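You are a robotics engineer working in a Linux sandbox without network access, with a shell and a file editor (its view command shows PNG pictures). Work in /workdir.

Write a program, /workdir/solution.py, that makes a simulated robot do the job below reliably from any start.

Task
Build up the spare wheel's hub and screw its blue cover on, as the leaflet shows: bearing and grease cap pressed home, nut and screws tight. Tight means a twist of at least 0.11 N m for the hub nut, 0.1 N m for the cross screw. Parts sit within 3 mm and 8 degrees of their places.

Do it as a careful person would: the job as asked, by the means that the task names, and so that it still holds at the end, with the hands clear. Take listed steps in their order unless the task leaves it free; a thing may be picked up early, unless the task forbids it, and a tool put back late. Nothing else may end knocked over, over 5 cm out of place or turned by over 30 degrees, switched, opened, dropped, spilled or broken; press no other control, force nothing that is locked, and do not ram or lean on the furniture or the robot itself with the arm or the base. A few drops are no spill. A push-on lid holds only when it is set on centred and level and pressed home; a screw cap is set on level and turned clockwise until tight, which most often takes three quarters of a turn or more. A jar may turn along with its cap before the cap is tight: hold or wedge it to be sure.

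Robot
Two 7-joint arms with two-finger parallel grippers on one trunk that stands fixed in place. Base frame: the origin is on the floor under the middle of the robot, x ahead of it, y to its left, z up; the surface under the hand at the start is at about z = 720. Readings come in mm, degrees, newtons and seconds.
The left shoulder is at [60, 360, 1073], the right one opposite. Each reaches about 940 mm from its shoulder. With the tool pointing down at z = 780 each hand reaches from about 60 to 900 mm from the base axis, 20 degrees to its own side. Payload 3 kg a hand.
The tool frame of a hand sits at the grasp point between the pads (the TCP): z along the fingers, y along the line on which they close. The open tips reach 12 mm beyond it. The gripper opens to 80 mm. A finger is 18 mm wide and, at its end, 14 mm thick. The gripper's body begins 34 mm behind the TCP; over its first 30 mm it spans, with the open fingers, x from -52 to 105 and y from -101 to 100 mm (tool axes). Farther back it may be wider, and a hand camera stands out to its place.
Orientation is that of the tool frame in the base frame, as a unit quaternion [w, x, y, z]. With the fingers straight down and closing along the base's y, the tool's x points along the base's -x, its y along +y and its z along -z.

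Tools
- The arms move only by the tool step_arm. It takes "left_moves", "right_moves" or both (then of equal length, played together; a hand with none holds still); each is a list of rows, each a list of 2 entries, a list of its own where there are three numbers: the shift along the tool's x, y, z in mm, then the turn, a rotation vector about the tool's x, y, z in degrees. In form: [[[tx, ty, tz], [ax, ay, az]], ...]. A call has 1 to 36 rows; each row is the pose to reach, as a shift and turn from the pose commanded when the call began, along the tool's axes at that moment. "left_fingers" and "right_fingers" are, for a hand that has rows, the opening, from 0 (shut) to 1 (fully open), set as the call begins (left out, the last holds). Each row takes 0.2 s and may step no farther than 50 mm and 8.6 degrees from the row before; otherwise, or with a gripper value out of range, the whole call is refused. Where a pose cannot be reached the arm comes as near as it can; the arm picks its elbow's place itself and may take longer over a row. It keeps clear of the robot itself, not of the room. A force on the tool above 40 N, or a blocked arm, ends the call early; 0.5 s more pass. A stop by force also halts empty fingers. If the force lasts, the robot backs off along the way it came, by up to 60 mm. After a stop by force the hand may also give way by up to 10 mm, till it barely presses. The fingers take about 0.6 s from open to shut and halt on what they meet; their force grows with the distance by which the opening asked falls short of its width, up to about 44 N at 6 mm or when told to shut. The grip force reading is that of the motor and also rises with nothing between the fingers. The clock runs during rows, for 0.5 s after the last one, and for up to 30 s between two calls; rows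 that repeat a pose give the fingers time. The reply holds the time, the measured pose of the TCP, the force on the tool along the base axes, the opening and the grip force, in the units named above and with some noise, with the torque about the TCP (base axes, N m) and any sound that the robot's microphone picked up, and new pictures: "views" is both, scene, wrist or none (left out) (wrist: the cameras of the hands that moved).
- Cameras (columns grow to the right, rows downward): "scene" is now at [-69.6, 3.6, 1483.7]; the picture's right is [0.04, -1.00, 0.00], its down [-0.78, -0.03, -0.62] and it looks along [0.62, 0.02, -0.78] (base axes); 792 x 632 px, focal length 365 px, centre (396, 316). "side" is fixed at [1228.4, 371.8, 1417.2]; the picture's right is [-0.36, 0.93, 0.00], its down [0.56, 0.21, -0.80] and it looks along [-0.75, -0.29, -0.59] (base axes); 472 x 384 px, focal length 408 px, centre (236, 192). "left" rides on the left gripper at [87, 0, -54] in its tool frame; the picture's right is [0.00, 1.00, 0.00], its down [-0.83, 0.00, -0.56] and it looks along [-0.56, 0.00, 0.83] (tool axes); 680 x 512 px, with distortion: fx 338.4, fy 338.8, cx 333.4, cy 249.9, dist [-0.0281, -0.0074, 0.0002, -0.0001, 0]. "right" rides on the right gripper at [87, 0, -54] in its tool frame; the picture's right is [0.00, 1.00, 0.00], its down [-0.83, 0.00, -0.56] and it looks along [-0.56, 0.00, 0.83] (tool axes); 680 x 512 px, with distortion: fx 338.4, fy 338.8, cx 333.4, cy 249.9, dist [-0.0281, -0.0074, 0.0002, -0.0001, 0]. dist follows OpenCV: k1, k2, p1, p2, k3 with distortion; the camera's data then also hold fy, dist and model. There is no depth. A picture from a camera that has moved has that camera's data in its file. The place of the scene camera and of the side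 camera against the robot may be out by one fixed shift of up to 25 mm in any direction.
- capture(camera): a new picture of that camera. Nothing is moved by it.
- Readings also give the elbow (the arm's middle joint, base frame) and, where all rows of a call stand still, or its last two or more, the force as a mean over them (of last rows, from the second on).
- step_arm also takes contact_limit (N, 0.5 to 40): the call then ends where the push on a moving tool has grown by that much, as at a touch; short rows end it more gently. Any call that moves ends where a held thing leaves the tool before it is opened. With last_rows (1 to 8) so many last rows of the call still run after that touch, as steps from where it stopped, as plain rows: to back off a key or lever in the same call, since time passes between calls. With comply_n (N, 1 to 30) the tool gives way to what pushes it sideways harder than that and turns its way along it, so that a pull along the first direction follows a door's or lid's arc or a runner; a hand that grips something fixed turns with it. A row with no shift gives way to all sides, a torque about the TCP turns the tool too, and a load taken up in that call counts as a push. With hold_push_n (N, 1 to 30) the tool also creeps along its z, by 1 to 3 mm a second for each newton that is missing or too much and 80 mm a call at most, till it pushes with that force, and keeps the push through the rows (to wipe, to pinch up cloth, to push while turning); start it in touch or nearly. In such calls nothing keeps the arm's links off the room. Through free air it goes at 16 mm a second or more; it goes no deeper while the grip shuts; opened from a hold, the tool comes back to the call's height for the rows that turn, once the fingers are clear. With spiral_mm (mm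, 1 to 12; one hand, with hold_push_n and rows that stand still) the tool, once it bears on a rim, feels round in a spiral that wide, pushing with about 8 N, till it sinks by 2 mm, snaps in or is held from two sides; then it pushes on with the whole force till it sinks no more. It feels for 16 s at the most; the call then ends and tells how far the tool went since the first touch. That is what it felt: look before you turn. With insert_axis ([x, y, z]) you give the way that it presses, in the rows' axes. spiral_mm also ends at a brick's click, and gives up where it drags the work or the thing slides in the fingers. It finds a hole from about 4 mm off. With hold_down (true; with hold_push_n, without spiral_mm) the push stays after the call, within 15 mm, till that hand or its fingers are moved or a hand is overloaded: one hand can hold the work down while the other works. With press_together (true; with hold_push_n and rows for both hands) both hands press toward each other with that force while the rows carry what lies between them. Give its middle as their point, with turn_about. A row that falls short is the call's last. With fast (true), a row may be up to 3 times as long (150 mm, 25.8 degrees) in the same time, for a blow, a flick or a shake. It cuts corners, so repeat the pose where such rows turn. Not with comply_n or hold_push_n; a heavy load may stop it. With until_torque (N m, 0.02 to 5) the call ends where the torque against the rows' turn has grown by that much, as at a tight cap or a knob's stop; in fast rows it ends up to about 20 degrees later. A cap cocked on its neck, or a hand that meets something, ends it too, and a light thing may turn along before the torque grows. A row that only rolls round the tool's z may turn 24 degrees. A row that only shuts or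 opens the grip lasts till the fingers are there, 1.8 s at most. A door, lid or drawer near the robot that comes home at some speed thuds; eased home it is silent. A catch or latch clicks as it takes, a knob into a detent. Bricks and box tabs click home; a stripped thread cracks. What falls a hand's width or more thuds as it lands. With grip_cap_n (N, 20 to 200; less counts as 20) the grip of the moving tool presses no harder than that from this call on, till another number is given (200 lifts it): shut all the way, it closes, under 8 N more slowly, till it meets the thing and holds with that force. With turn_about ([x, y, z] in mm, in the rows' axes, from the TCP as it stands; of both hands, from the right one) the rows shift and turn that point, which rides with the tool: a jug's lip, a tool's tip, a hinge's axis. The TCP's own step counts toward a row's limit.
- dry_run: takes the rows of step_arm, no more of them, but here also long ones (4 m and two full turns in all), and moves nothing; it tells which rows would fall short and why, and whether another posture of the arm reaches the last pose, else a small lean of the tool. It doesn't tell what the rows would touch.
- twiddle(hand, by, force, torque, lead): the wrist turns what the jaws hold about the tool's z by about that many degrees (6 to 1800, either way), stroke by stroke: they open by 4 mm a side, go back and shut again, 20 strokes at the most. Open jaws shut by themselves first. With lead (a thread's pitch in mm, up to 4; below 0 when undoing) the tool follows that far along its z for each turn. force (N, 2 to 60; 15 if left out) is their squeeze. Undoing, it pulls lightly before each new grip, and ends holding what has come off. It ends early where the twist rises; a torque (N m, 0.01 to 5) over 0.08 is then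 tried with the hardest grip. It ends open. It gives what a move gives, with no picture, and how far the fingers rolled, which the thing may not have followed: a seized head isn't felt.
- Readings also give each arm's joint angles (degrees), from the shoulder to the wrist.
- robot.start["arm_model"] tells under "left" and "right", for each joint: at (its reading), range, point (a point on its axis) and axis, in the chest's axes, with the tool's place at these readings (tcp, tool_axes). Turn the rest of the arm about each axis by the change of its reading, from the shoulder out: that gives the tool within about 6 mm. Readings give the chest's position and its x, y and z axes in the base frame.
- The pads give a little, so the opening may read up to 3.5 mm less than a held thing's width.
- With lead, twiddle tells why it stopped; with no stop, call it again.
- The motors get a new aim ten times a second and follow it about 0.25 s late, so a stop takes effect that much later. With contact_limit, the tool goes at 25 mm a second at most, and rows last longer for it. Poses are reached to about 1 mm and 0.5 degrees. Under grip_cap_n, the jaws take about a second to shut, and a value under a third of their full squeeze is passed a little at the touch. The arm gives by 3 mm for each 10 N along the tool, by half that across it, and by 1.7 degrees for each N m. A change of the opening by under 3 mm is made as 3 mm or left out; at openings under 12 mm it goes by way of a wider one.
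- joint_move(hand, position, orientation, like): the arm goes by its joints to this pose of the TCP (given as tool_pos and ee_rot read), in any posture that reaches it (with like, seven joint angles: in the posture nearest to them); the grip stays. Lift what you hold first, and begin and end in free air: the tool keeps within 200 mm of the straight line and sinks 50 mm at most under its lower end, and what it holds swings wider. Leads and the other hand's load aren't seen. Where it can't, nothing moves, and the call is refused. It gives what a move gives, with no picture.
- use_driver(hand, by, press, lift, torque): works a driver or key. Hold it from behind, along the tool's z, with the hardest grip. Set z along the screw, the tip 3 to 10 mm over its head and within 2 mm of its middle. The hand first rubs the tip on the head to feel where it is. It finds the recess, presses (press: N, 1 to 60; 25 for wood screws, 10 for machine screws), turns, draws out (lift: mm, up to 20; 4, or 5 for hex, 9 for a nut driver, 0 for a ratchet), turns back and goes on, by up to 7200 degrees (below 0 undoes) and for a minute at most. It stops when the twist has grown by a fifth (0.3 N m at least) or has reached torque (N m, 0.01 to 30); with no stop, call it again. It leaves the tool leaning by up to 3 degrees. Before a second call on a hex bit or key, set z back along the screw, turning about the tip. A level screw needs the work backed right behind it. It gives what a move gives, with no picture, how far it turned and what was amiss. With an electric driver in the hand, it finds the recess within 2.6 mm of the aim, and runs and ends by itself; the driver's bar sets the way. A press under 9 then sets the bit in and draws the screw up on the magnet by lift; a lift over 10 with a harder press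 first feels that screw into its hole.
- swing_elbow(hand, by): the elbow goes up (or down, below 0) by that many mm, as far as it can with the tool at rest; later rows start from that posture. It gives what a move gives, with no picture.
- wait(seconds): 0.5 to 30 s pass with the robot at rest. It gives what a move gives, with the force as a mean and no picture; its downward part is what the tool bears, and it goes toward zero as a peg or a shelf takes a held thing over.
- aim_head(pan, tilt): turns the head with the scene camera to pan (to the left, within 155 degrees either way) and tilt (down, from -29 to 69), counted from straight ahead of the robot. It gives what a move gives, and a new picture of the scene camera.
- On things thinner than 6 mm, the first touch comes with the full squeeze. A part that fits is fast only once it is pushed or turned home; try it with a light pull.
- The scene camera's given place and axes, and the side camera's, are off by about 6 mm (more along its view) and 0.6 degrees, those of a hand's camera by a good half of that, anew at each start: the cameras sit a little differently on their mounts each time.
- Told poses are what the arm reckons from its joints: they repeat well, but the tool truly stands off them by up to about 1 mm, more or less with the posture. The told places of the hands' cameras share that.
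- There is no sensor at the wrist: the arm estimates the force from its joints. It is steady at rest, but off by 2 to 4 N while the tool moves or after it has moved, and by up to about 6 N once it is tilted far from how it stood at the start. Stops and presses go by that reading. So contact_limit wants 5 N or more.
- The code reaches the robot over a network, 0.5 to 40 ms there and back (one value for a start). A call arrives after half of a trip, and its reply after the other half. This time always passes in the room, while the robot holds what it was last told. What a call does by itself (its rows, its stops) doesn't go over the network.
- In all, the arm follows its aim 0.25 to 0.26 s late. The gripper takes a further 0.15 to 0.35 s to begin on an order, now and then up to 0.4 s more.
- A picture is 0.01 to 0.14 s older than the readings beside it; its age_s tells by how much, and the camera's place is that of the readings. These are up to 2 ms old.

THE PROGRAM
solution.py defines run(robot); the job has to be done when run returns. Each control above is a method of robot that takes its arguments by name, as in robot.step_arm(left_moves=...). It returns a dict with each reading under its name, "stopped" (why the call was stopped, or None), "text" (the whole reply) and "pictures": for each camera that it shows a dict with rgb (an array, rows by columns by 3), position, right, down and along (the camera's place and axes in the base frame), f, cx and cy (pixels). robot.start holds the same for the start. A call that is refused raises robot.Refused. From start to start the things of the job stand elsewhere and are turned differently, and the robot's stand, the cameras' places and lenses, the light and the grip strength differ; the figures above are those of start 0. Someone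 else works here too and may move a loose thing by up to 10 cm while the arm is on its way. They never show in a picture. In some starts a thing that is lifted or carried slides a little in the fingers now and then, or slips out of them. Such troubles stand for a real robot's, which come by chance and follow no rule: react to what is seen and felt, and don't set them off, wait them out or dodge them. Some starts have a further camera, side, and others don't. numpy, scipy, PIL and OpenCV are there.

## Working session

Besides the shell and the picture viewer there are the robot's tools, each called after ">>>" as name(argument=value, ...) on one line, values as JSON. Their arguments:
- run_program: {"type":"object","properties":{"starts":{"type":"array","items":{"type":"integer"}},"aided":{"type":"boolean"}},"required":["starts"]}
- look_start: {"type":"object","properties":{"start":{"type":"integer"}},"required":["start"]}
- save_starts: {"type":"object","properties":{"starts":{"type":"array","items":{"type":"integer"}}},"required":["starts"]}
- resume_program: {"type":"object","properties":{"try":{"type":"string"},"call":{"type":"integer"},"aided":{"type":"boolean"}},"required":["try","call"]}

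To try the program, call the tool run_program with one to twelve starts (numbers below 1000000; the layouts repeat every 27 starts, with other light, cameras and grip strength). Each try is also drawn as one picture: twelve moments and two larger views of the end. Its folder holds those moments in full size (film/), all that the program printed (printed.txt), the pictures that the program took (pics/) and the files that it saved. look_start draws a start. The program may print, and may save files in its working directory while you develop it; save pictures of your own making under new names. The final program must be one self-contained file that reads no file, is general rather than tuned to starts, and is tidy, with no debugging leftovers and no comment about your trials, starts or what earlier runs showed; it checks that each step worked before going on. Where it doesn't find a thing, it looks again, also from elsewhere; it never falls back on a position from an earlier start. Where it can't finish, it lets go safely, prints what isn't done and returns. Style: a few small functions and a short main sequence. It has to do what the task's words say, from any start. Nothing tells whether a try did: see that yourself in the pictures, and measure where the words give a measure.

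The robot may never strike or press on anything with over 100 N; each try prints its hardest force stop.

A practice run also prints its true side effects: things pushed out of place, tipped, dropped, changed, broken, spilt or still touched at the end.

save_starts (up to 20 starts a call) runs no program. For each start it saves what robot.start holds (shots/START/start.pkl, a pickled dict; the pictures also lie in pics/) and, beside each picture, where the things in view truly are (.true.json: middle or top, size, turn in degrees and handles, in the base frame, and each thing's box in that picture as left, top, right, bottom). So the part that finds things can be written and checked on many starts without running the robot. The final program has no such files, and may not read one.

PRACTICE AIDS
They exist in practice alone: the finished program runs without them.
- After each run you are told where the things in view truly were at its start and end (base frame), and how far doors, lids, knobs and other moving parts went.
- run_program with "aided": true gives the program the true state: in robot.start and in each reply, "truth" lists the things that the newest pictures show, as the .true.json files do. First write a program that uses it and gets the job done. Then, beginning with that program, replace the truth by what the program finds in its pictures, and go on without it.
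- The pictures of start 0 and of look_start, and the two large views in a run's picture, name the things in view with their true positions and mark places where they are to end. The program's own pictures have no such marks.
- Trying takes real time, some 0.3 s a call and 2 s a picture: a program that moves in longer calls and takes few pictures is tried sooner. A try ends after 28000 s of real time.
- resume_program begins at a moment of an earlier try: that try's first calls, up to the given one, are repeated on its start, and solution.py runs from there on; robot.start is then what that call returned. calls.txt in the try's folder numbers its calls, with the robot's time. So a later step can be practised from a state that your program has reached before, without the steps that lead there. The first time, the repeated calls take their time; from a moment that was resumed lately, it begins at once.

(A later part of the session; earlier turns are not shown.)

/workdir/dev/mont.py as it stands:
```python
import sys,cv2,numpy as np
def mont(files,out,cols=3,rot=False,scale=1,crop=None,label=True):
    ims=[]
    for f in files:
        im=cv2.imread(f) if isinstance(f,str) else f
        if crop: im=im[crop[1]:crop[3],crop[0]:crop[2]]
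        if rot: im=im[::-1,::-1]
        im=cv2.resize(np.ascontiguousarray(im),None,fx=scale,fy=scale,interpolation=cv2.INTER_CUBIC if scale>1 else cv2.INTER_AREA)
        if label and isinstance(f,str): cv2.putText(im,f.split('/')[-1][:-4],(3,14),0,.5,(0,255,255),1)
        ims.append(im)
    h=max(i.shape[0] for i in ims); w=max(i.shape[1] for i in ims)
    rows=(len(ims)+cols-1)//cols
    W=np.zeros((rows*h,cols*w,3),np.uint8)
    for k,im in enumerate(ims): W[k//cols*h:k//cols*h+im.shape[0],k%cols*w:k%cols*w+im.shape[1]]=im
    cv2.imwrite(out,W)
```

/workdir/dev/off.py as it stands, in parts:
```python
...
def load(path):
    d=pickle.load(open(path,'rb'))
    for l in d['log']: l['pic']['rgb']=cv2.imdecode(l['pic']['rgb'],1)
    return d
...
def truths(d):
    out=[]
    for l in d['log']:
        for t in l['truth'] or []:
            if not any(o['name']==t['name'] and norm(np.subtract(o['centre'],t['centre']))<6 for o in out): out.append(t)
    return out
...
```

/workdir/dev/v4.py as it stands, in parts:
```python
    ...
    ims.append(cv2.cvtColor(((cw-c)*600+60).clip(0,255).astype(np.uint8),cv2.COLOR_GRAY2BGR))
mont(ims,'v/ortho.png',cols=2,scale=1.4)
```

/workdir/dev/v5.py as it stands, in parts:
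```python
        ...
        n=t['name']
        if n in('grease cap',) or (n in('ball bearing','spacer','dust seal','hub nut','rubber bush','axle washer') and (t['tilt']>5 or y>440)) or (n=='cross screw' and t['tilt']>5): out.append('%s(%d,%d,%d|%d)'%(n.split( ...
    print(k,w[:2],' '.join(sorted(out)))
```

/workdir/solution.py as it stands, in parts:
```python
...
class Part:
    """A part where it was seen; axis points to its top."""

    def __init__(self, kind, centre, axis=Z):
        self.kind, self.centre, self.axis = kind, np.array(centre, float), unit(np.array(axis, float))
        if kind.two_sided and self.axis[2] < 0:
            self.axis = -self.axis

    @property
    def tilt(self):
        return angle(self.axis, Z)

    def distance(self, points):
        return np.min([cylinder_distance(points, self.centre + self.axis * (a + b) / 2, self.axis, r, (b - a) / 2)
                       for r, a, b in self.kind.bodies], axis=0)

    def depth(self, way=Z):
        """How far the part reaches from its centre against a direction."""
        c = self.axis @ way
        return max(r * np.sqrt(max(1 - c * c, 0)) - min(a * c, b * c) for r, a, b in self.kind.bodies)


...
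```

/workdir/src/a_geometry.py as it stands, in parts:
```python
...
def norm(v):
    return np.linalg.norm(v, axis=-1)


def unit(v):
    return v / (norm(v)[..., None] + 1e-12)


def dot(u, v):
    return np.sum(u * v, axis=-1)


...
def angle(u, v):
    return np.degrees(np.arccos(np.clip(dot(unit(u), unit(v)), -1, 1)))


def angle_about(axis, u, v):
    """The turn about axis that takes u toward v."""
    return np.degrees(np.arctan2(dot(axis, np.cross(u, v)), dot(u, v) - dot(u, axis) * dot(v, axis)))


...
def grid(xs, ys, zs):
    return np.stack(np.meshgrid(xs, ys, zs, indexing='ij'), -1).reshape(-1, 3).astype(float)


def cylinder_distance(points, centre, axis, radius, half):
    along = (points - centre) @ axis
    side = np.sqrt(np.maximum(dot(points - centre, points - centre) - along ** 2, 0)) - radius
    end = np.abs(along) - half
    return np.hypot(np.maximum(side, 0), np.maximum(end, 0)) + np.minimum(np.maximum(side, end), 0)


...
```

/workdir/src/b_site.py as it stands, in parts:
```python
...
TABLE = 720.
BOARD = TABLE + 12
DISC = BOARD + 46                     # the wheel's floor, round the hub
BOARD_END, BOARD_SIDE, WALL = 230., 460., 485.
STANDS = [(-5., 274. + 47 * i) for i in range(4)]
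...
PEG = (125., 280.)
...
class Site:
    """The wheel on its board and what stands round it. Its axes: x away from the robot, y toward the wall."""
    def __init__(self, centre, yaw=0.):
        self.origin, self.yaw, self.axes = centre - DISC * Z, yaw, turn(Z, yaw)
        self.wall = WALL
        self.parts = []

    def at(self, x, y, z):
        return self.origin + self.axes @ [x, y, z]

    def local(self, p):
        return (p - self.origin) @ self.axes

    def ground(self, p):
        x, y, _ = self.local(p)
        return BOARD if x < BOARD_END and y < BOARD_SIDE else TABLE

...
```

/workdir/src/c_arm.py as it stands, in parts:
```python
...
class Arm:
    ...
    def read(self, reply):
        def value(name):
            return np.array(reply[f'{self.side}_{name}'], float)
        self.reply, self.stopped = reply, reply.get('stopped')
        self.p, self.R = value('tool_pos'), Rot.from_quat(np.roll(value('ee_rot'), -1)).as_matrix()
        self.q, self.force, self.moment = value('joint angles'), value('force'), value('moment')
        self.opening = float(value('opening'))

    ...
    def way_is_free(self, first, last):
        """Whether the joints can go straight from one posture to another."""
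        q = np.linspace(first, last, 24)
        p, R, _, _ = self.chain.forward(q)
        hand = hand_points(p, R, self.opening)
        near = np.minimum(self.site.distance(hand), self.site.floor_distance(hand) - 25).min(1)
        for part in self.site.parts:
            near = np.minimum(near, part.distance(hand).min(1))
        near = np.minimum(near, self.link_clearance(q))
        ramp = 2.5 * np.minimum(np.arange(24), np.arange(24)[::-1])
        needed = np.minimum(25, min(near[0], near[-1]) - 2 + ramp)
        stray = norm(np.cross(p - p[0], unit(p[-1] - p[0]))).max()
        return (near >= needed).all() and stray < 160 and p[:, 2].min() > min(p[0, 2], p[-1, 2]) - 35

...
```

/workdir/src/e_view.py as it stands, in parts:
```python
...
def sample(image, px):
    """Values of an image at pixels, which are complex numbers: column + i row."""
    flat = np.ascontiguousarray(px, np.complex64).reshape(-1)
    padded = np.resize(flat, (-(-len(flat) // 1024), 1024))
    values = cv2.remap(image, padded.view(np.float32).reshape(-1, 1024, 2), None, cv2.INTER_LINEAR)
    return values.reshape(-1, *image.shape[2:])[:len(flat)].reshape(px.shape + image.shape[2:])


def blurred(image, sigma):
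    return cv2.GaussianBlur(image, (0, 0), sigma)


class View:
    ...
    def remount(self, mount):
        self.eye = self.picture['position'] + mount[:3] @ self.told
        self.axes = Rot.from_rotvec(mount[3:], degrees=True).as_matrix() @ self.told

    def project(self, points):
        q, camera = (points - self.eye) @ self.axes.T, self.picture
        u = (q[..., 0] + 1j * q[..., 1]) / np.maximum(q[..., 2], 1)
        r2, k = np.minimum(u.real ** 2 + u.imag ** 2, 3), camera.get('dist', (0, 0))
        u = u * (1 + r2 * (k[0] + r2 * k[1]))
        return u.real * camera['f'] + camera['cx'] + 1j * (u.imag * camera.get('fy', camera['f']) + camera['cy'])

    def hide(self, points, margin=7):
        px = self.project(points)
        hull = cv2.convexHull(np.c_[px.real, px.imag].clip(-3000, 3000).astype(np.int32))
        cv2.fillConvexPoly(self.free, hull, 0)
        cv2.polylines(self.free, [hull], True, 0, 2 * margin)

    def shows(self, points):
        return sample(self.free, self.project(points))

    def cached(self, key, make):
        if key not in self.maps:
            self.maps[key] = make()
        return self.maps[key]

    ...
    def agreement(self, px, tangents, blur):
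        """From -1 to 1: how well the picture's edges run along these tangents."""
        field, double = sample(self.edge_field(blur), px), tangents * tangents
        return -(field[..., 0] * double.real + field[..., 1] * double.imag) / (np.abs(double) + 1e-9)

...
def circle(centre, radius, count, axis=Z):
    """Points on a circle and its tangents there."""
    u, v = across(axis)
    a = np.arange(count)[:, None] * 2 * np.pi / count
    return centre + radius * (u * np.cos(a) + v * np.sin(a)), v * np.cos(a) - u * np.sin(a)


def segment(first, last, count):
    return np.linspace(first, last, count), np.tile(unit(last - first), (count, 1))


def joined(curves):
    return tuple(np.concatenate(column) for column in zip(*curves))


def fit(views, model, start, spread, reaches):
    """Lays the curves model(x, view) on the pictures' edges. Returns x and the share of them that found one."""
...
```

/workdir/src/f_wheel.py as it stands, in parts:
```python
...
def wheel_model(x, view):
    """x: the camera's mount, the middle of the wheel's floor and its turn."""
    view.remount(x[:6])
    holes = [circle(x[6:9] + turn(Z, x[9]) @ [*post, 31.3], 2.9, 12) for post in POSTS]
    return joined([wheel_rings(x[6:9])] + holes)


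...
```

```bash
cd /workdir; cat > src/d_parts.py <<'E'


# ---------------------------------------------------------------- the parts

class Kind:
    """A part's shape, as cylinders (radius, from, to) along its axis with the widest first, and its colour."""

    def __init__(self, name, colour, bodies, bore=0., squeeze=None, count=1):
        self.name, self.colour, self.bodies, self.bore, self.count = name, colour, bodies, bore, count
        self.radius, self.half, self.two_sided = bodies[0][0], bodies[0][2], bore > 0
        self.shut = 0. if squeeze is None else 2 * self.radius - squeeze


BEARING = Kind('bearing', 'red', [(16, -5, 5)], bore=6)
SPACER = Kind('spacer', 'grey', [(10, -5, 5)], bore=6.3)
SEAL = Kind('dust seal', 'orange', [(17, -3.5, 3.5)], bore=10.5, squeeze=5)
WASHER = Kind('washer', 'grey', [(12, -1, 1)], bore=6.3)
NUT = Kind('hub nut', 'gold', [(10.3, -5, 5)], bore=6)
CAP = Kind('grease cap', 'grey', [(25.5, -19.5, 19.5)])
BUSH = Kind('rubber bush', 'black', [(8, -5, 5)], bore=3.6, squeeze=4, count=4)
SCREW = Kind('screw', 'steel', [(5.3, 7, 11), (2.7, -11, 7)], count=4)


class Part:
    """A part where it was seen; axis points to its top."""

    def __init__(self, kind, centre, axis=Z, score=1.):
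        self.kind, self.centre, self.axis, self.score = kind, np.array(centre, float), unit(np.array(axis, float)), score
        if kind.two_sided and self.axis[2] < 0:
            self.axis = -self.axis

    @property
    def tilt(self):
        return angle(self.axis, Z)

    def distance(self, points):
        return np.min([cylinder_distance(points, self.centre + self.axis * (a + b) / 2, self.axis, r, (b - a) / 2)
                       for r, a, b in self.kind.bodies], axis=0)

    def skin(self):
        return self.centre + skin(self.kind, self.axis[None])[0]

    def depth(self, way=Z):
        """How far the part reaches from its centre against a direction."""
        c = self.axis @ way
        return max(r * np.sqrt(max(1 - c * c, 0)) - min(a * c, b * c) for r, a, b in self.kind.bodies)


def spokes(axes, toward, count):
    """For rows of axes: count radial directions round each, the first as near to toward as can be."""
    u = unit(toward + [1e-4, 2e-4, 0] - axes * dot(toward, axes)[:, None])
    a = np.arange(count)[:, None] * 2 * np.pi / count
    return u[:, None] * np.cos(a) + np.cross(axes, u)[:, None] * np.sin(a)


def skin(kind, axes):
    """For rows of axes: points all over a part, from its centre."""
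    rays, rings = spokes(axes, -Z, 12), []
    for r, a, b in kind.bodies:
        rings += [(r, h) for h in np.linspace(a, b, 2 + int((b - a) / 5))] + [(.55 * r, a), (.55 * r, b)]
    return np.concatenate([rays * r + axes[:, None] * h for r, h in rings], 1)


def outline(kind, centres, axes, eye):
    """For rows of poses: points on the edges that an eye sees of a part, and the pieces of edge they stand for."""
    rays, up = spokes(axes, eye - centres, 16), axes[:, None]
    near, along = (dot(eye - centres, axes) > 0)[:, None, None], np.roll(rays, -4, 1) * np.pi / 8
    front, sides = [13, 14, 15, 0, 1, 2, 3], np.repeat([4, 12], 3)
    r, a, b = kind.bodies[0]
    curves = [(rays * r + up * np.where(near, b, a), along * r),
              (rays[:, front] * r + up * np.where(near, a, b), along[:, front] * r)]
    if kind.bore:
        curves.append((rays * kind.bore + up * np.where(near, b, a), along * kind.bore))
    for r, a, b in kind.bodies:
        heights = np.tile(a + (b - a) * np.array([1, 3, 5]) / 6, 2)[:, None]
        curves.append((rays[:, sides] * r + up * heights, np.repeat(up, 6, 1) * (b - a) / 3))
    if len(kind.bodies) > 1:
        curves.append((rays[:, ::4] * r + up * a, along[:, ::4] * r * 2))
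    points, pieces = (np.concatenate(column, 1) for column in zip(*curves))
    return points + centres[:, None], pieces


def surface(kind, centres, axes, eye):
    """For rows of poses: points that an eye sees well inside a part, and points that it sees just beside it."""
    rays, up = spokes(axes, eye - centres, 12), axes[:, None]
    facing_eye = dot(unit(eye - centres), axes)[:, None, None]
    r, a, b = kind.bodies[0]
    near, far = np.where(facing_eye > 0, b, a), np.where(facing_eye > 0, a, b)
    face = rays * (r + kind.bore) / 2 + up * near
    side = rays[:, [11, 0, 1] * 4] * r + up * (a + (b - a) * np.repeat([.2, .4, .6, .8], 3)[:, None])
    inside = [face if kind is BEARING else np.where(np.abs(facing_eye) > .5, face, side)]
    slope = np.sqrt(1 - facing_eye ** 2)
    ends = np.where(np.cos(np.arange(12) * np.pi / 6)[:, None] > 0, far, near)
    beside = [rays * (r + 2) + up * (ends + 2 * slope * np.sign(ends - (a + b) / 2))]
    for r, a, b in kind.bodies[1:]:
        heights = np.linspace(a + 1, b - 1, 8)[:, None]
        inside += [rays[:, [3, 9] * 4] * r * .5 + up * heights] * 2
        beside = [rays[:, [3, 9] * 4] * (r + 2.2) + up * (heights - 1.5), up * (a - 2.5), up * (kind.half + 2.5),
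                  rays[:, [3, 9]] * (kind.radius + 2) + up * (kind.half - 2)]
    return (np.concatenate(points, 1) + centres[:, None] for points in (inside, beside))
E
cat > src/g_find.py <<'E'


# ---------------------------------------------------------------- finding the parts

def ramp(value, low, high):
    return np.clip((value - low) / (high - low), 0, 1)


def tints(rgb):
    """How red and how yellow a colour is."""
    r, g, b = np.moveaxis(rgb, -1, 0)
    return np.stack([(r - g) / (r + g + 3), (g - b) / (g + b + 3)], -1)


def wood_tint(site, views):
    board = site.at(0, 0, 0) + grid(np.arange(-70, 225, 6), np.arange(235, 455, 6), (BOARD,)) @ site.axes.T
    seen = [sample(view.picture['rgb'], view.project(board[view.shows(board) > .99])) for view in views]
    return np.median(tints(np.concatenate(seen).astype(float)), 0)


def colour_map(rgb, colour, wood):
    """From 0 to 1: how well each pixel matches a part's colour. Colours are judged against the board's."""
    red, yellow = np.moveaxis(tints(rgb) - wood, -1, 0)
    if colour == 'red':
        return ramp(red, .06, .2) * ramp(yellow, .08, 0)
    if colour == 'orange':
        return ramp(red, .1, .2) * ramp(yellow, .05, .15)
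    if colour == 'gold':
        return ramp(red, .17, .1) * ramp(yellow, .08, .22)
    grey = .4 * ramp(red + yellow, -.03, -.14) + .6 * ramp(red + yellow, -.15, -.25)
    if colour == 'grey':
        return grey
    light = np.log(rgb[..., 2] + 3)
    light -= cv2.medianBlur((light * 40).astype(np.uint8), 41) / 40
    if colour == 'black':
        return grey * (.5 + .5 * ramp(light, .1, -.4)) * ramp(light, .7, .3)
    return np.maximum(grey * ramp(light, -.4, .1), ramp(grey, .1, .4) * ramp(light, .1, .6))


def colour_of(view, colour, wood):
    smooth = view.cached('smooth', lambda: blurred(view.picture['rgb'].astype(np.float32), 1))
    return view.cached(colour, lambda: colour_map(smooth, colour, wood).astype(np.float32))


def worth(view, points):
    """How much a picture tells about points: it should be near and steep."""
    sight = view.eye - points
    return view.shows(points) * (200 / norm(sight)) ** 2 * (sight[..., 2] / norm(sight)) ** 4


def match(site, views, kind, centres, axes, blur):
    """For rows of poses: how well the pictures show such a part there, by its edges and its colour."""
    total = weight = 0
    for view in views:
        points, pieces = outline(kind, centres, axes, view.eye)
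        px = view.project(points)
        pieces = view.project(points + pieces) - px
        lengths = np.abs(pieces)
        shown = (sample(view.free, px) * lengths).sum(1) / lengths.sum(1)
        edges = (view.agreement(px, pieces, blur) * lengths).sum(1) / lengths.sum(1)
        colour = colour_of(view, kind.colour, site.wood)
        inside, beside = (sample(colour, view.project(p)).mean(1) for p in surface(kind, centres, axes, view.eye))
        w = worth(view, centres.mean(0) + grid((-8, 8), (-8, 8), (0,))).mean() + 1e-4
        total, weight = total + w * (edges + (inside - beside) * shown ** 2), weight + w * shown
    return total / (weight + .1)


def resting(site, kind, places, axes):
    """Centres of parts that stand over these places on the board or the table."""
    points = skin(kind, axes)
    return np.c_[places[:, :2], (site.ground(places[:, None] + points) - points[..., 2]).max(1)]


def tilted(tilt, heading):
    t, h = np.radians(tilt), np.radians(heading)
    return np.stack([np.sin(t) * np.cos(h), np.sin(t) * np.sin(h), np.cos(t)], -1)


def search_pose(site, views, kind, place, tilts):
    """The best pose near a place with a tilt in this range, by a random search that narrows in."""
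    random, free = np.random.default_rng(0), tilts[1] > tilts[0]
    count, reach = 700 if free else 300, .3 * kind.radius + 3
    places = place + random.uniform(-reach, reach, (count, 3))
    axes = tilted(random.uniform(*tilts, count), random.uniform(0, 360, count))
    for spread, blur in ((2, 2.5), (1.2, 1.5), (.7, 1), (.4, 1), (0, 1)):
        centres = resting(site, kind, places, axes)
        scores = match(site, views, kind, centres, axes, blur)
        best = np.argsort(-scores)[:12].repeat(count // 30)
        part = Part(kind, centres[best[0]], axes[best[0]], scores[best[0]])
        places = centres[best] + random.normal(0, spread * .7, (len(best), 3))
        axes = unit(axes[best] + random.normal(0, spread * .1, (len(best), 3)))
        axes = tilted(np.clip(angle(axes, Z), *tilts), angle_about(Z, X, axes))
    return part


def locate(site, views, kind, place):
    """The pose that best explains a part near a place: it may stand, lie or lean."""
    views = sorted(views, key=lambda view: -worth(view, place))[:3]
    ways = [((80, 80), 0), ((180, 180), .03), ((25, 135), .06)] if kind is SCREW else [((0, 0), 0), ((8, 60), .04)]
    ways += [((90, 90), .03)] if kind in (BUSH, SPACER, NUT) else []
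    found = [(search_pose(site, views, kind, place, tilts), doubt) for tilts, doubt in ways]
    return max(found, key=lambda pair: pair[0].score - pair[1])[0]


def top_view(site, views, height):
    """Places on a grid of 1 mm over the board and the table, and their colours as all pictures show them."""
    xs, ys = np.arange(-190, 400), np.arange(150, site.wall - 2)
    places = site.at(0, 0, 0) + grid(xs, ys, (0,)).reshape(len(xs), len(ys), 3) @ site.axes.T
    places[..., 2] = site.ground(places) + height
    weights = [worth(view, places)[..., None] ** 2 for view in views]
    rgb = sum(sample(view.picture['rgb'], view.project(places)) * w for view, w in zip(views, weights))
    return places, (rgb / (sum(weights) + 1e-9)).astype(np.float32), sum(weights)[..., 0] > 1e-3


def spots(places, image, usable, size, count):
    """The middles of the clearest blobs of about this radius."""
    blobs = (blurred(image, size * .6) - blurred(image * usable, size * 1.8) / (blurred(usable, size * 1.8) + 1e-3)) * usable
    peaks = np.argwhere((blobs == cv2.dilate(blobs, np.ones((9, 9)))) & (blobs > .035))
    return [places[i, j] for i, j in sorted(peaks, key=lambda ij: -blobs[tuple(ij)])[:count]]


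def find_parts(site, views, kinds):
    """The loose parts that these pictures show; kinds says how many of each there may be."""
    parts = []
    for group, height, size in (([CAP], 39, 22), ([BEARING], 8, 13), ([SEAL], 6, 16), ([NUT], 6, 9),
                                ([SPACER, BUSH, SCREW], 5, 6)):
        group = [kind for kind in group if kinds.get(kind)]
        if not group:
            continue
        places, rgb, seen = top_view(site, views, height)
        usable = seen & (site.distance(places * [1, 1, 0] + Z * (BOARD + 6)) > 1.5)
        for part in parts:
            usable &= part.distance(places) > 1
        image = np.max([colour_map(blurred(rgb, .7), kind.colour, site.wood) for kind in group], axis=0)
        wanted = sum(kinds[kind] for kind in group)
        found = [locate(site, views, kind, place) for kind in group
                 for place in spots(places, (image * usable).astype(np.float32), usable.astype(np.float32), size, wanted + 3)]
        for part in sorted(found, key=lambda part: -part.score):
            apart = all(other.distance(part.skin()).min() > -2.5 and other.distance(part.centre) > 1 for other in parts)
            if part.score > .2 and apart and sum(other.kind is part.kind for other in parts) < kinds[part.kind]:
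                parts.append(part)
                for view in views if part.kind is CAP else ():
                    view.hide(part.skin(), 3)
    return parts
E
python - <<'E'
import re
s=open('/workdir/src/b_site.py').read()
s=s.replace("""        x, y, _ = self.local(p)
        return BOARD if x < BOARD_END and y < BOARD_SIDE else TABLE""","""        p = self.local(p)
        return np.where((p[..., 0] < BOARD_END) & (p[..., 1] < BOARD_SIDE), BOARD, TABLE)""")
s=s.replace("        self.parts = []\n","        self.parts, self.wood = [], None\n")
open('/workdir/src/b_site.py','w').write(s)
s=open('/workdir/src/e_view.py').read()
s=s.replace("padded = np.resize(flat, (-(-len(flat) // 1024), 1024))","padded = np.resize(flat, (len(flat) // 1024 + 1, 1024))")
open('/workdir/src/e_view.py','w').write(s)
s=open('/workdir/src/c_arm.py').read()
s=s.replace("ramp = 2.5","rise = 2.5").replace("- 2 + ramp)","- 2 + rise)")
open('/workdir/src/c_arm.py','w').write(s)
E
cat > dev/f1.py <<'E'
exec(open('/workdir/dev/off.py').read())
KINDS={'ball bearing':BEARING,'spacer':SPACER,'dust seal':SEAL,'hub nut':NUT,'grease cap':CAP,'rubber bush':BUSH,'cross screw':SCREW}
paths=sorted(glob.glob('runs/03[56]_start*/data.pkl'))
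if len(sys.argv)>1: paths=[p for p in paths if p.split('start')[1].split('/')[0] in sys.argv[1:]]
for path in paths:
    d=load(path); V=views(d,'parts'); T=[t for t in truths(d) if t['name'] in KINDS]; site=Site(d['left'][0]+DISC*Z)
    T=[t for t in T if not (t['name']=='cross screw' and t['tilt']<3)]
    t0=time.time(); site.wood=wood_tint(site,V)
    for v in V:
        for x,y in STANDS+[PEG]: v.hide(circle(site.at(x,y,744),9 if x<0 else 12,12)[0],2)
    kinds={k:k.count for k in KINDS.values()}; kinds[SCREW]=sum(t['name']=='cross screw' for t in T)
    P=find_parts(site,V,kinds); out=[]
    for t in T:
        c=[p for p in P if p.kind is KINDS[t['name']] and norm(p.centre-t['centre'])<8]
        n=t['name'].split()[-1][:4]; tt=t['tilt'] if n=='scre' else min(t['tilt'],180-t['tilt'])
        if not c: out.append('MISS:%s%s/%d'%(n,site.local(np.array(t['centre'])).round(),t['tilt'])); continue
        p=c[0]; P.remove(p); e=p.centre-t['centre']
        out.append('%s %.2f'%(n,p.score)+(' !%s %d/%d'%(e,p.tilt,tt) if norm(e)>1.7 or abs(p.tilt-tt)>8 else ''))
    print(path[9:16],'%.0fs'%(time.time()-t0),' | '.join(out),*['FALSE:%s%s%.2f'%(p.kind.name,site.local(p.centre).round(),p.score) for p in P])
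E
python dev/f1.py
```

```text
start0/ 16s spac 1.17 | seal 1.59 | bush 1.24 | bush 1.23 | bush 1.16 | bush 1.22 | bear 1.49 | nut 1.52 | cap 0.95 ![-1.1 -2.4  0.5] 0/0 | scre 1.28 | scre 1.25 | scre 1.16
start22 13s spac 1.41 | seal 1.54 | bush 1.32 | bush 0.88 | MISS:bush[149. 244. 737.]/0 | bush 1.22 ![-1.5  1.5  0. ] 0/0 | bear 1.13 ![-2.5  1.5  0.5] 35/34 | nut 1.49 | MISS:cap[106. 450. 751.]/0 | scre 1.21 | scre 1.26 FALSE:grease cap[111. 445. 762.]0.95 FALSE:rubber bush[ -3. 464. 740.]0.64
start1/ 11s spac 1.54 | seal 1.63 | bush 1.07 | MISS:bush[-58. 469. 724.]/0 | bush 1.12 | MISS:bush[282. 264. 724.]/0 | bear 1.53 | nut 1.35 | cap 1.07 | scre 1.13 | MISS:scre[131. 472. 730.]/180 FALSE:screw[-101.  334.  736.]0.96 FALSE:rubber bush[-62. 464. 739.]0.67 FALSE:rubber bush[ 45. 464. 739.]0.51
start14 13s spac 1.55 | seal 1.64 | bush 1.19 | bush 1.26 | bush 1.20 | bush 1.39 | bear 0.73 | nut 1.61 | cap 0.94 ![ 3.7 -3.8  3.3] 15/0 | scre 1.17 | scre 1.31 | scre 1.31
start17 13s spac 1.55 | seal 1.68 | bush 0.98 | bush 1.14 | bush 1.08 | MISS:bush[275. 289. 724.]/0 | bear 1.54 ![2.1 0.3 0. ] 0/0 | nut 1.50 | cap 1.14 | scre 1.19 | scre 1.03 FALSE:rubber bush[-36. 424. 739.]0.38
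start18 17s spac 1.55 | seal 1.53 | bush 0.72 | MISS:bush[ 27. 474. 729.]/90 | MISS:bush[239. 270. 726.]/0 | bush 1.19 ![-0.4  2.4  0. ] 0/0 | bear 1.48 | nut 1.59 | MISS:cap[ 52. 385. 752.]/0 | scre 1.27 | scre 0.95 FALSE:grease cap[ 50. 378. 758.]1.29 FALSE:rubber bush[238. 277. 736.]0.82 FALSE:rubber bush[-56. 364. 741.]0.45
start19 16s spac 1.50 | seal 1.51 | bush 1.02 | bush 0.75 ![ 1.1 -3.4  4.4] 58/0 | bush 1.16 ![-1.5  1.2  0. ] 0/0 | bush 1.10 ![-0.5  1.7  2.7] 22/0 | bear 1.53 | nut 1.47 | cap 1.02 | scre 1.08 | scre 1.15
start20 17s spac 1.59 | seal 1.64 | bush 1.01 | MISS:bush[-54. 468. 726.]/90 | MISS:bush[281. 264. 723.]/0 | bush 1.33 | bear 1.50 | nut 1.50 | cap 0.99 | scre 1.19 | scre 1.19 | scre 0.93 ![-0.8 -2.2  0.6] 80/80 FALSE:rubber bush[-21. 475. 726.]0.47 FALSE:rubber bush[-94. 403. 740.]0.41
start21 15s spac 1.55 | seal 1.61 | bush 1.13 | bush 0.95 ![-0.8 -0.2 -1. ] 0/11 | bush 1.13 ![1.1 1.5 0. ] 0/0 | bush 1.15 | bear 1.47 | nut 1.55 | cap 1.16 | scre 1.39 | scre 0.87
start23 14s spac 1.50 | seal 1.69 ![ 0.2 -1.8  0.5] 0/0 | bush 0.90 | bush 0.79 ![-0.1 -1.8 -3. ] 0/26 | bush 1.36 | bush 1.04 | bear 1.26 ![-1.9 -0.9  1.6] 42/38 | nut 1.39 | cap 1.13 ![ 1.4 -3.4  0.5] 0/0 | scre 0.94 | scre 1.05 ![-0.6 -2.3  0.6] 80/80 | scre 1.06
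start3/ 18s MISS:spac[287. 306. 725.]/0 | seal 1.44 | bush 1.11 | bush 1.21 | MISS:bush[284. 247. 725.]/0 | bush 1.26 | bear 1.56 | nut 1.55 | MISS:cap[106. 449. 751.]/0 | scre 1.08 ![-0.5 -0.1  1.1] 88/80 | scre 1.30 FALSE:grease cap[110. 445. 758.]1.05 FALSE:spacer[-53. 358. 742.]0.82 FALSE:rubber bush[276. 284. 729.]0.36
start4/ 20s spac 1.16 | seal 1.59 | bush 0.98 | bush 1.43 | bush 1.37 | bush 1.38 | bear 1.49 | nut 1.42 | cap 1.24 | scre 1.08 | scre 1.03 | scre 1.19
start6/ 24s spac 1.49 ![1.9 0.7 0. ] 0/0 | seal 1.66 | MISS:bush[ 54. 475. 727.]/149 | bush 0.96 | bush 0.95 | bush 1.13 | bear 1.70 | nut 1.63 | cap 1.15 ![ 1.2 -1.3  0.5] 0/0 | scre 1.26 | scre 1.16 FALSE:rubber bush[311. 242. 728.]0.45
start8/ 22s spac 1.17 ![-2.1  0.9  0.9] 51/45 | seal 1.65 | bush 0.75 | bush 0.98 | bush 1.18 | bush 1.05 ![-1.8 -0.3  0. ] 0/0 | bear 1.51 ![-2.1 -0.9  0. ] 0/0 | nut 1.53 | cap 1.06 ![-2.  -1.1  0.5] 0/0 | scre 1.31 | scre 1.24 | scre 1.22
```

```bash
cd /workdir; cat > dev/v6.py <<'E'
exec(open('/workdir/dev/off.py').read())
ims=[]
for k in map(int,sys.argv[1:]):
    d=load(glob.glob(f'runs/03[56]_start{k}/data.pkl')[0]); V=views(d,'parts'); site=Site(d['left'][0]+DISC*Z); site.wood=wood_tint(site,V)
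    P,m,seen=top_view(site,V,5); m=blurred(m,.7)
    f=lambda a: np.ascontiguousarray(a.swapaxes(0,1)[::-1][:290,60:540])
    ims.append(f((np.sqrt(m/180).clip(0,1)*255).astype(np.uint8)[:,:,::-1]))
    for c in ('black','steel'): ims.append(f(cv2.cvtColor((colour_map(m,c,site.wood)*255).astype(np.uint8),cv2.COLOR_GRAY2BGR)))
mont(ims,'v/ortho.png',cols=3,scale=1)
E
python dev/v6.py 1 3 6 18 20
```

```text
(no output)
```

View /workdir/v/ortho.png

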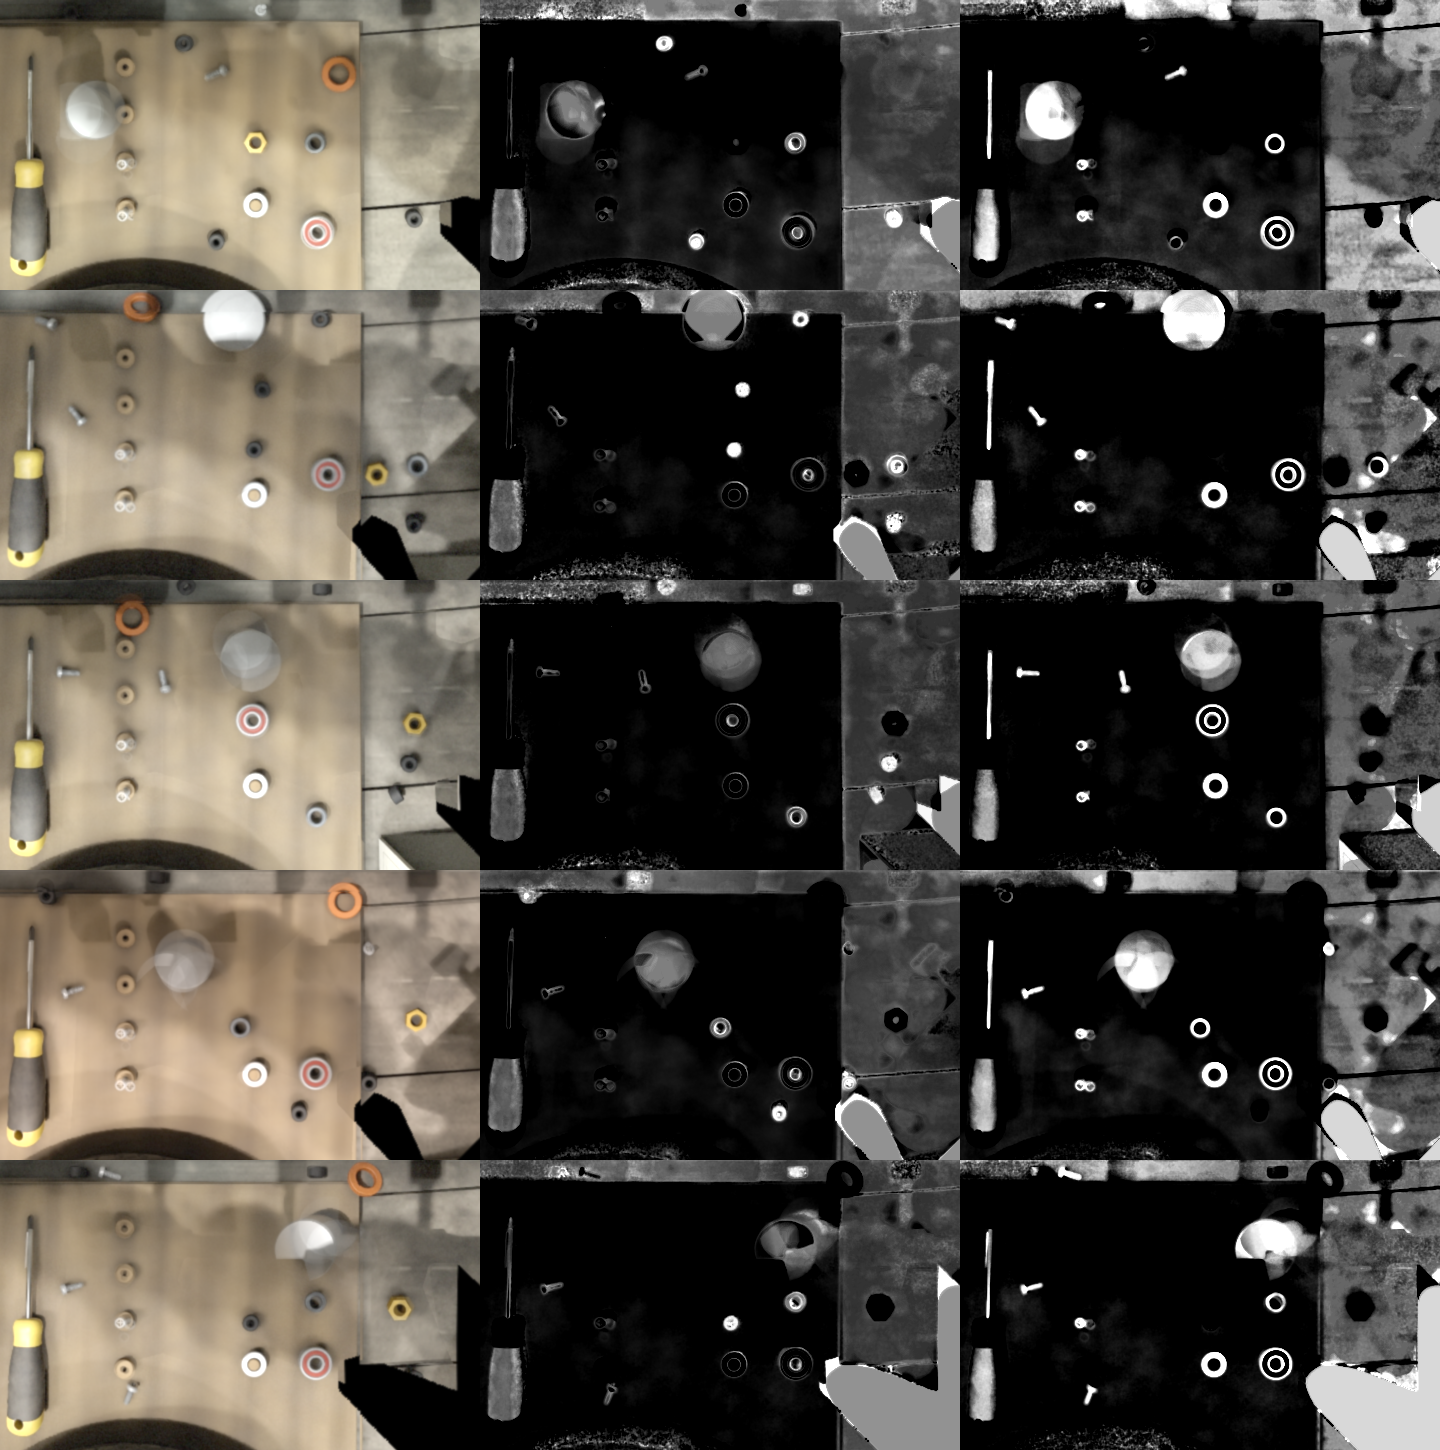

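```bash
cd /workdir; cat > dev/c1.py <<'E'
exec(open('/workdir/dev/off.py').read())
np.set_printoptions(precision=2)
paths=sorted(glob.glob('runs/03[56]_start*/data.pkl'))
for path in paths:
    d=load(path); V=views(d,'parts'); W=views(d,'wheel'); T=truths(d); c=np.array([t for t in T if t['name']=='spare wheel'][0]['centre'])
    def model(x,view):
        if view in W: return wheel_model(x,view)
        view.remount(x[:6]); S=Site(x[6:9],x[9])
        cs=[circle(S.at(a+x[10],b+x[11],742+x[12]),9+x[13],16) for a,b in STANDS]+[circle(S.at(PEG[0]+x[14],PEG[1]+x[15],744+x[16]),12+x[17],24)]
        cs+=[segment(S.at(-150,460+x[18],BOARD),S.at(225,460+x[18],BOARD),30),segment(S.at(230+x[19],220,BOARD),S.at(230+x[19],455,BOARD),20)]
        return joined(cs)
    x=np.r_[d['left'][2],d['left'][0]+DISC*Z,0,np.zeros(10)]; x[:6]=0
    x0=x.copy(); x0[:6]=d['left'][2]
    sp=np.r_[3,3,3,.4,.4,.4,5,5,1.5,.05,np.ones(10)*1.5]
    x,sh=fit(V+W,model,x,sp,(12,10,8,5,4,3,2,2))
    print(path[9:16],'%.2f'%sh,'old',x0[:6],x0[6:9]-[*c[:2],DISC],'new',x[:6],x[6:9]-[*c[:2],DISC],x[10:])
E
python dev/c1.py
```

```text
start0/ 0.86 old [-1.4   0.88  3.96  0.24 -0.21  0.81] [0.51 0.1  0.19] new [-0.7   1.1   4.    0.19 -0.02  0.41] [ 0.49 -0.    0.16] [ 0.22  0.07 -1.73  0.1   0.43  0.4  -1.27 -0.02 -0.68 -0.11]
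start22 0.85 old [ 1.44 -0.23  0.39  0.08  0.43  0.03] [ 0.45  0.72 -0.26] new [ 1.26 -0.14  0.36  0.06  0.38  0.1 ] [ 0.43  0.74 -0.26] [-0.63 -0.37 -2.01  0.1  -0.66  0.06 -0.64 -0.04 -0.71 -1.48]
start1/ 0.87 old [-2.1  -3.14 -2.77  0.13 -0.13  0.16] [ 0.31 -0.29  0.53] new [-1.46 -2.52 -3.23  0.04  0.03 -0.35] [ 0.32 -0.33  1.02] [ 0.18  0.35 -2.11  0.07 -1.42 -1.19  0.44 -2.84 -0.17 -0.74]
start14 0.89 old [0.92 2.72 1.69 0.07 0.09 0.11] [ 0.16 -0.49  1.39] new [0.76 2.44 2.01 0.09 0.05 0.18] [ 0.12 -0.47  1.02] [ 0.22 -0.01 -1.52  0.05  0.88  2.41 -1.54 -2.44 -0.94 -0.31]
start17 0.83 old [-1.17 -1.38  4.79 -0.19 -0.38  1.08] [ 0.83 -0.04  0.66] new [ 0.21 -1.25  4.77 -0.21 -0.    0.3 ] [ 0.9  -0.16  0.73] [ 0.11  0.01 -2.07  0.12  0.15  0.08 -0.88 -0.09 -0.46 -0.47]
start18 0.88 old [-2.31  1.8   6.43 -0.11  0.13 -0.62] [-0.39  0.41 -0.68] new [-2.66  1.87  6.29 -0.11  0.03 -0.37] [-0.38  0.46 -0.54] [-0.07 -0.4  -1.59  0.11  3.    0.11 -0.58 -2.7  -1.16 -0.27]
start19 0.81 old [ 1.23 -2.17 -7.57  0.05 -0.14  0.15] [-0.21 -0.05 -0.97] new [ 1.62 -1.36 -8.17 -0.06 -0.03 -0.27] [-0.14 -0.05 -0.36] [ 0.08 -0.23 -2.16  0.19  0.08  0.24 -0.53  0.06 -0.65 -0.46]
start20 0.90 old [-1.88 -1.22 -3.82 -0.21 -0.24 -0.48] [1.62 0.63 1.6 ] new [-2.25 -1.67 -3.13 -0.19 -0.34 -0.22] [1.56 0.63 0.81] [-0.88  0.3  -1.48  0.01 -0.42  0.91 -0.33 -0.2  -0.61 -1.48]
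start21 0.87 old [-2.09  1.03 -2.94 -0.14 -0.14  0.07] [0.02 0.82 0.36] new [-1.46  1.01 -2.85 -0.14  0.03 -0.37] [0.02 0.76 0.26] [ 0.03 -0.52 -2.18  0.13  0.22 -0.03 -0.02 -0.2  -1.06 -0.18]
start23 0.84 old [ 0.57 -1.72 -0.42 -0.1  -0.12 -0.18] [-0.27 -1.14  0.26] new [ 0.51 -2.04 -0.09 -0.06 -0.13 -0.2 ] [-0.3  -1.14 -0.11] [ 0.33  0.01 -1.72  0.06  0.31 -0.28 -0.85 -0.11 -1.01 -0.1 ]
start3/ 0.78 old [ 4.17 -0.24 -1.71 -0.12  0.18  0.09] [-0.25  0.53  0.34] new [ 3.8   0.11 -2.   -0.17  0.06  0.39] [-0.25  0.57  0.62] [-0.1  -0.54 -1.23  0.11  0.16  0.17 -0.78  0.11 -1.25 -0.33]
start4/ 0.85 old [-1.27 -4.41 -5.77 -0.   -0.36  0.3 ] [0.33 0.04 1.69] new [-1.11 -3.78 -6.25 -0.09 -0.32  0.2 ] [0.36 0.03 2.21] [-1.36  2.03 -1.81 -2.92 -1.56 -1.14  0.43 -2.91 -1.35 -0.5 ]
start6/ 0.84 old [-3.67  1.56 -6.08 -0.15 -0.37  0.63] [0.84 0.71 1.18] new [-3.55  1.57 -6.12 -0.16 -0.31  0.2 ] [0.82 0.65 1.2 ] [-0.04 -0.64 -2.16  0.1   0.33 -2.44  0.82 -2.89 -1.5  -1.36]
start8/ 0.86 old [ 0.43  1.21 -1.94 -0.06  0.32  0.06] [-1.71 -0.06 -0.32] new [ 0.22  1.79 -2.38 -0.15  0.25  0.26] [-1.66 -0.02  0.13] [ 0.44 -0.45 -1.93  0.17  0.6  -0.2  -0.03 -0.03 -1.26  0.26]
```

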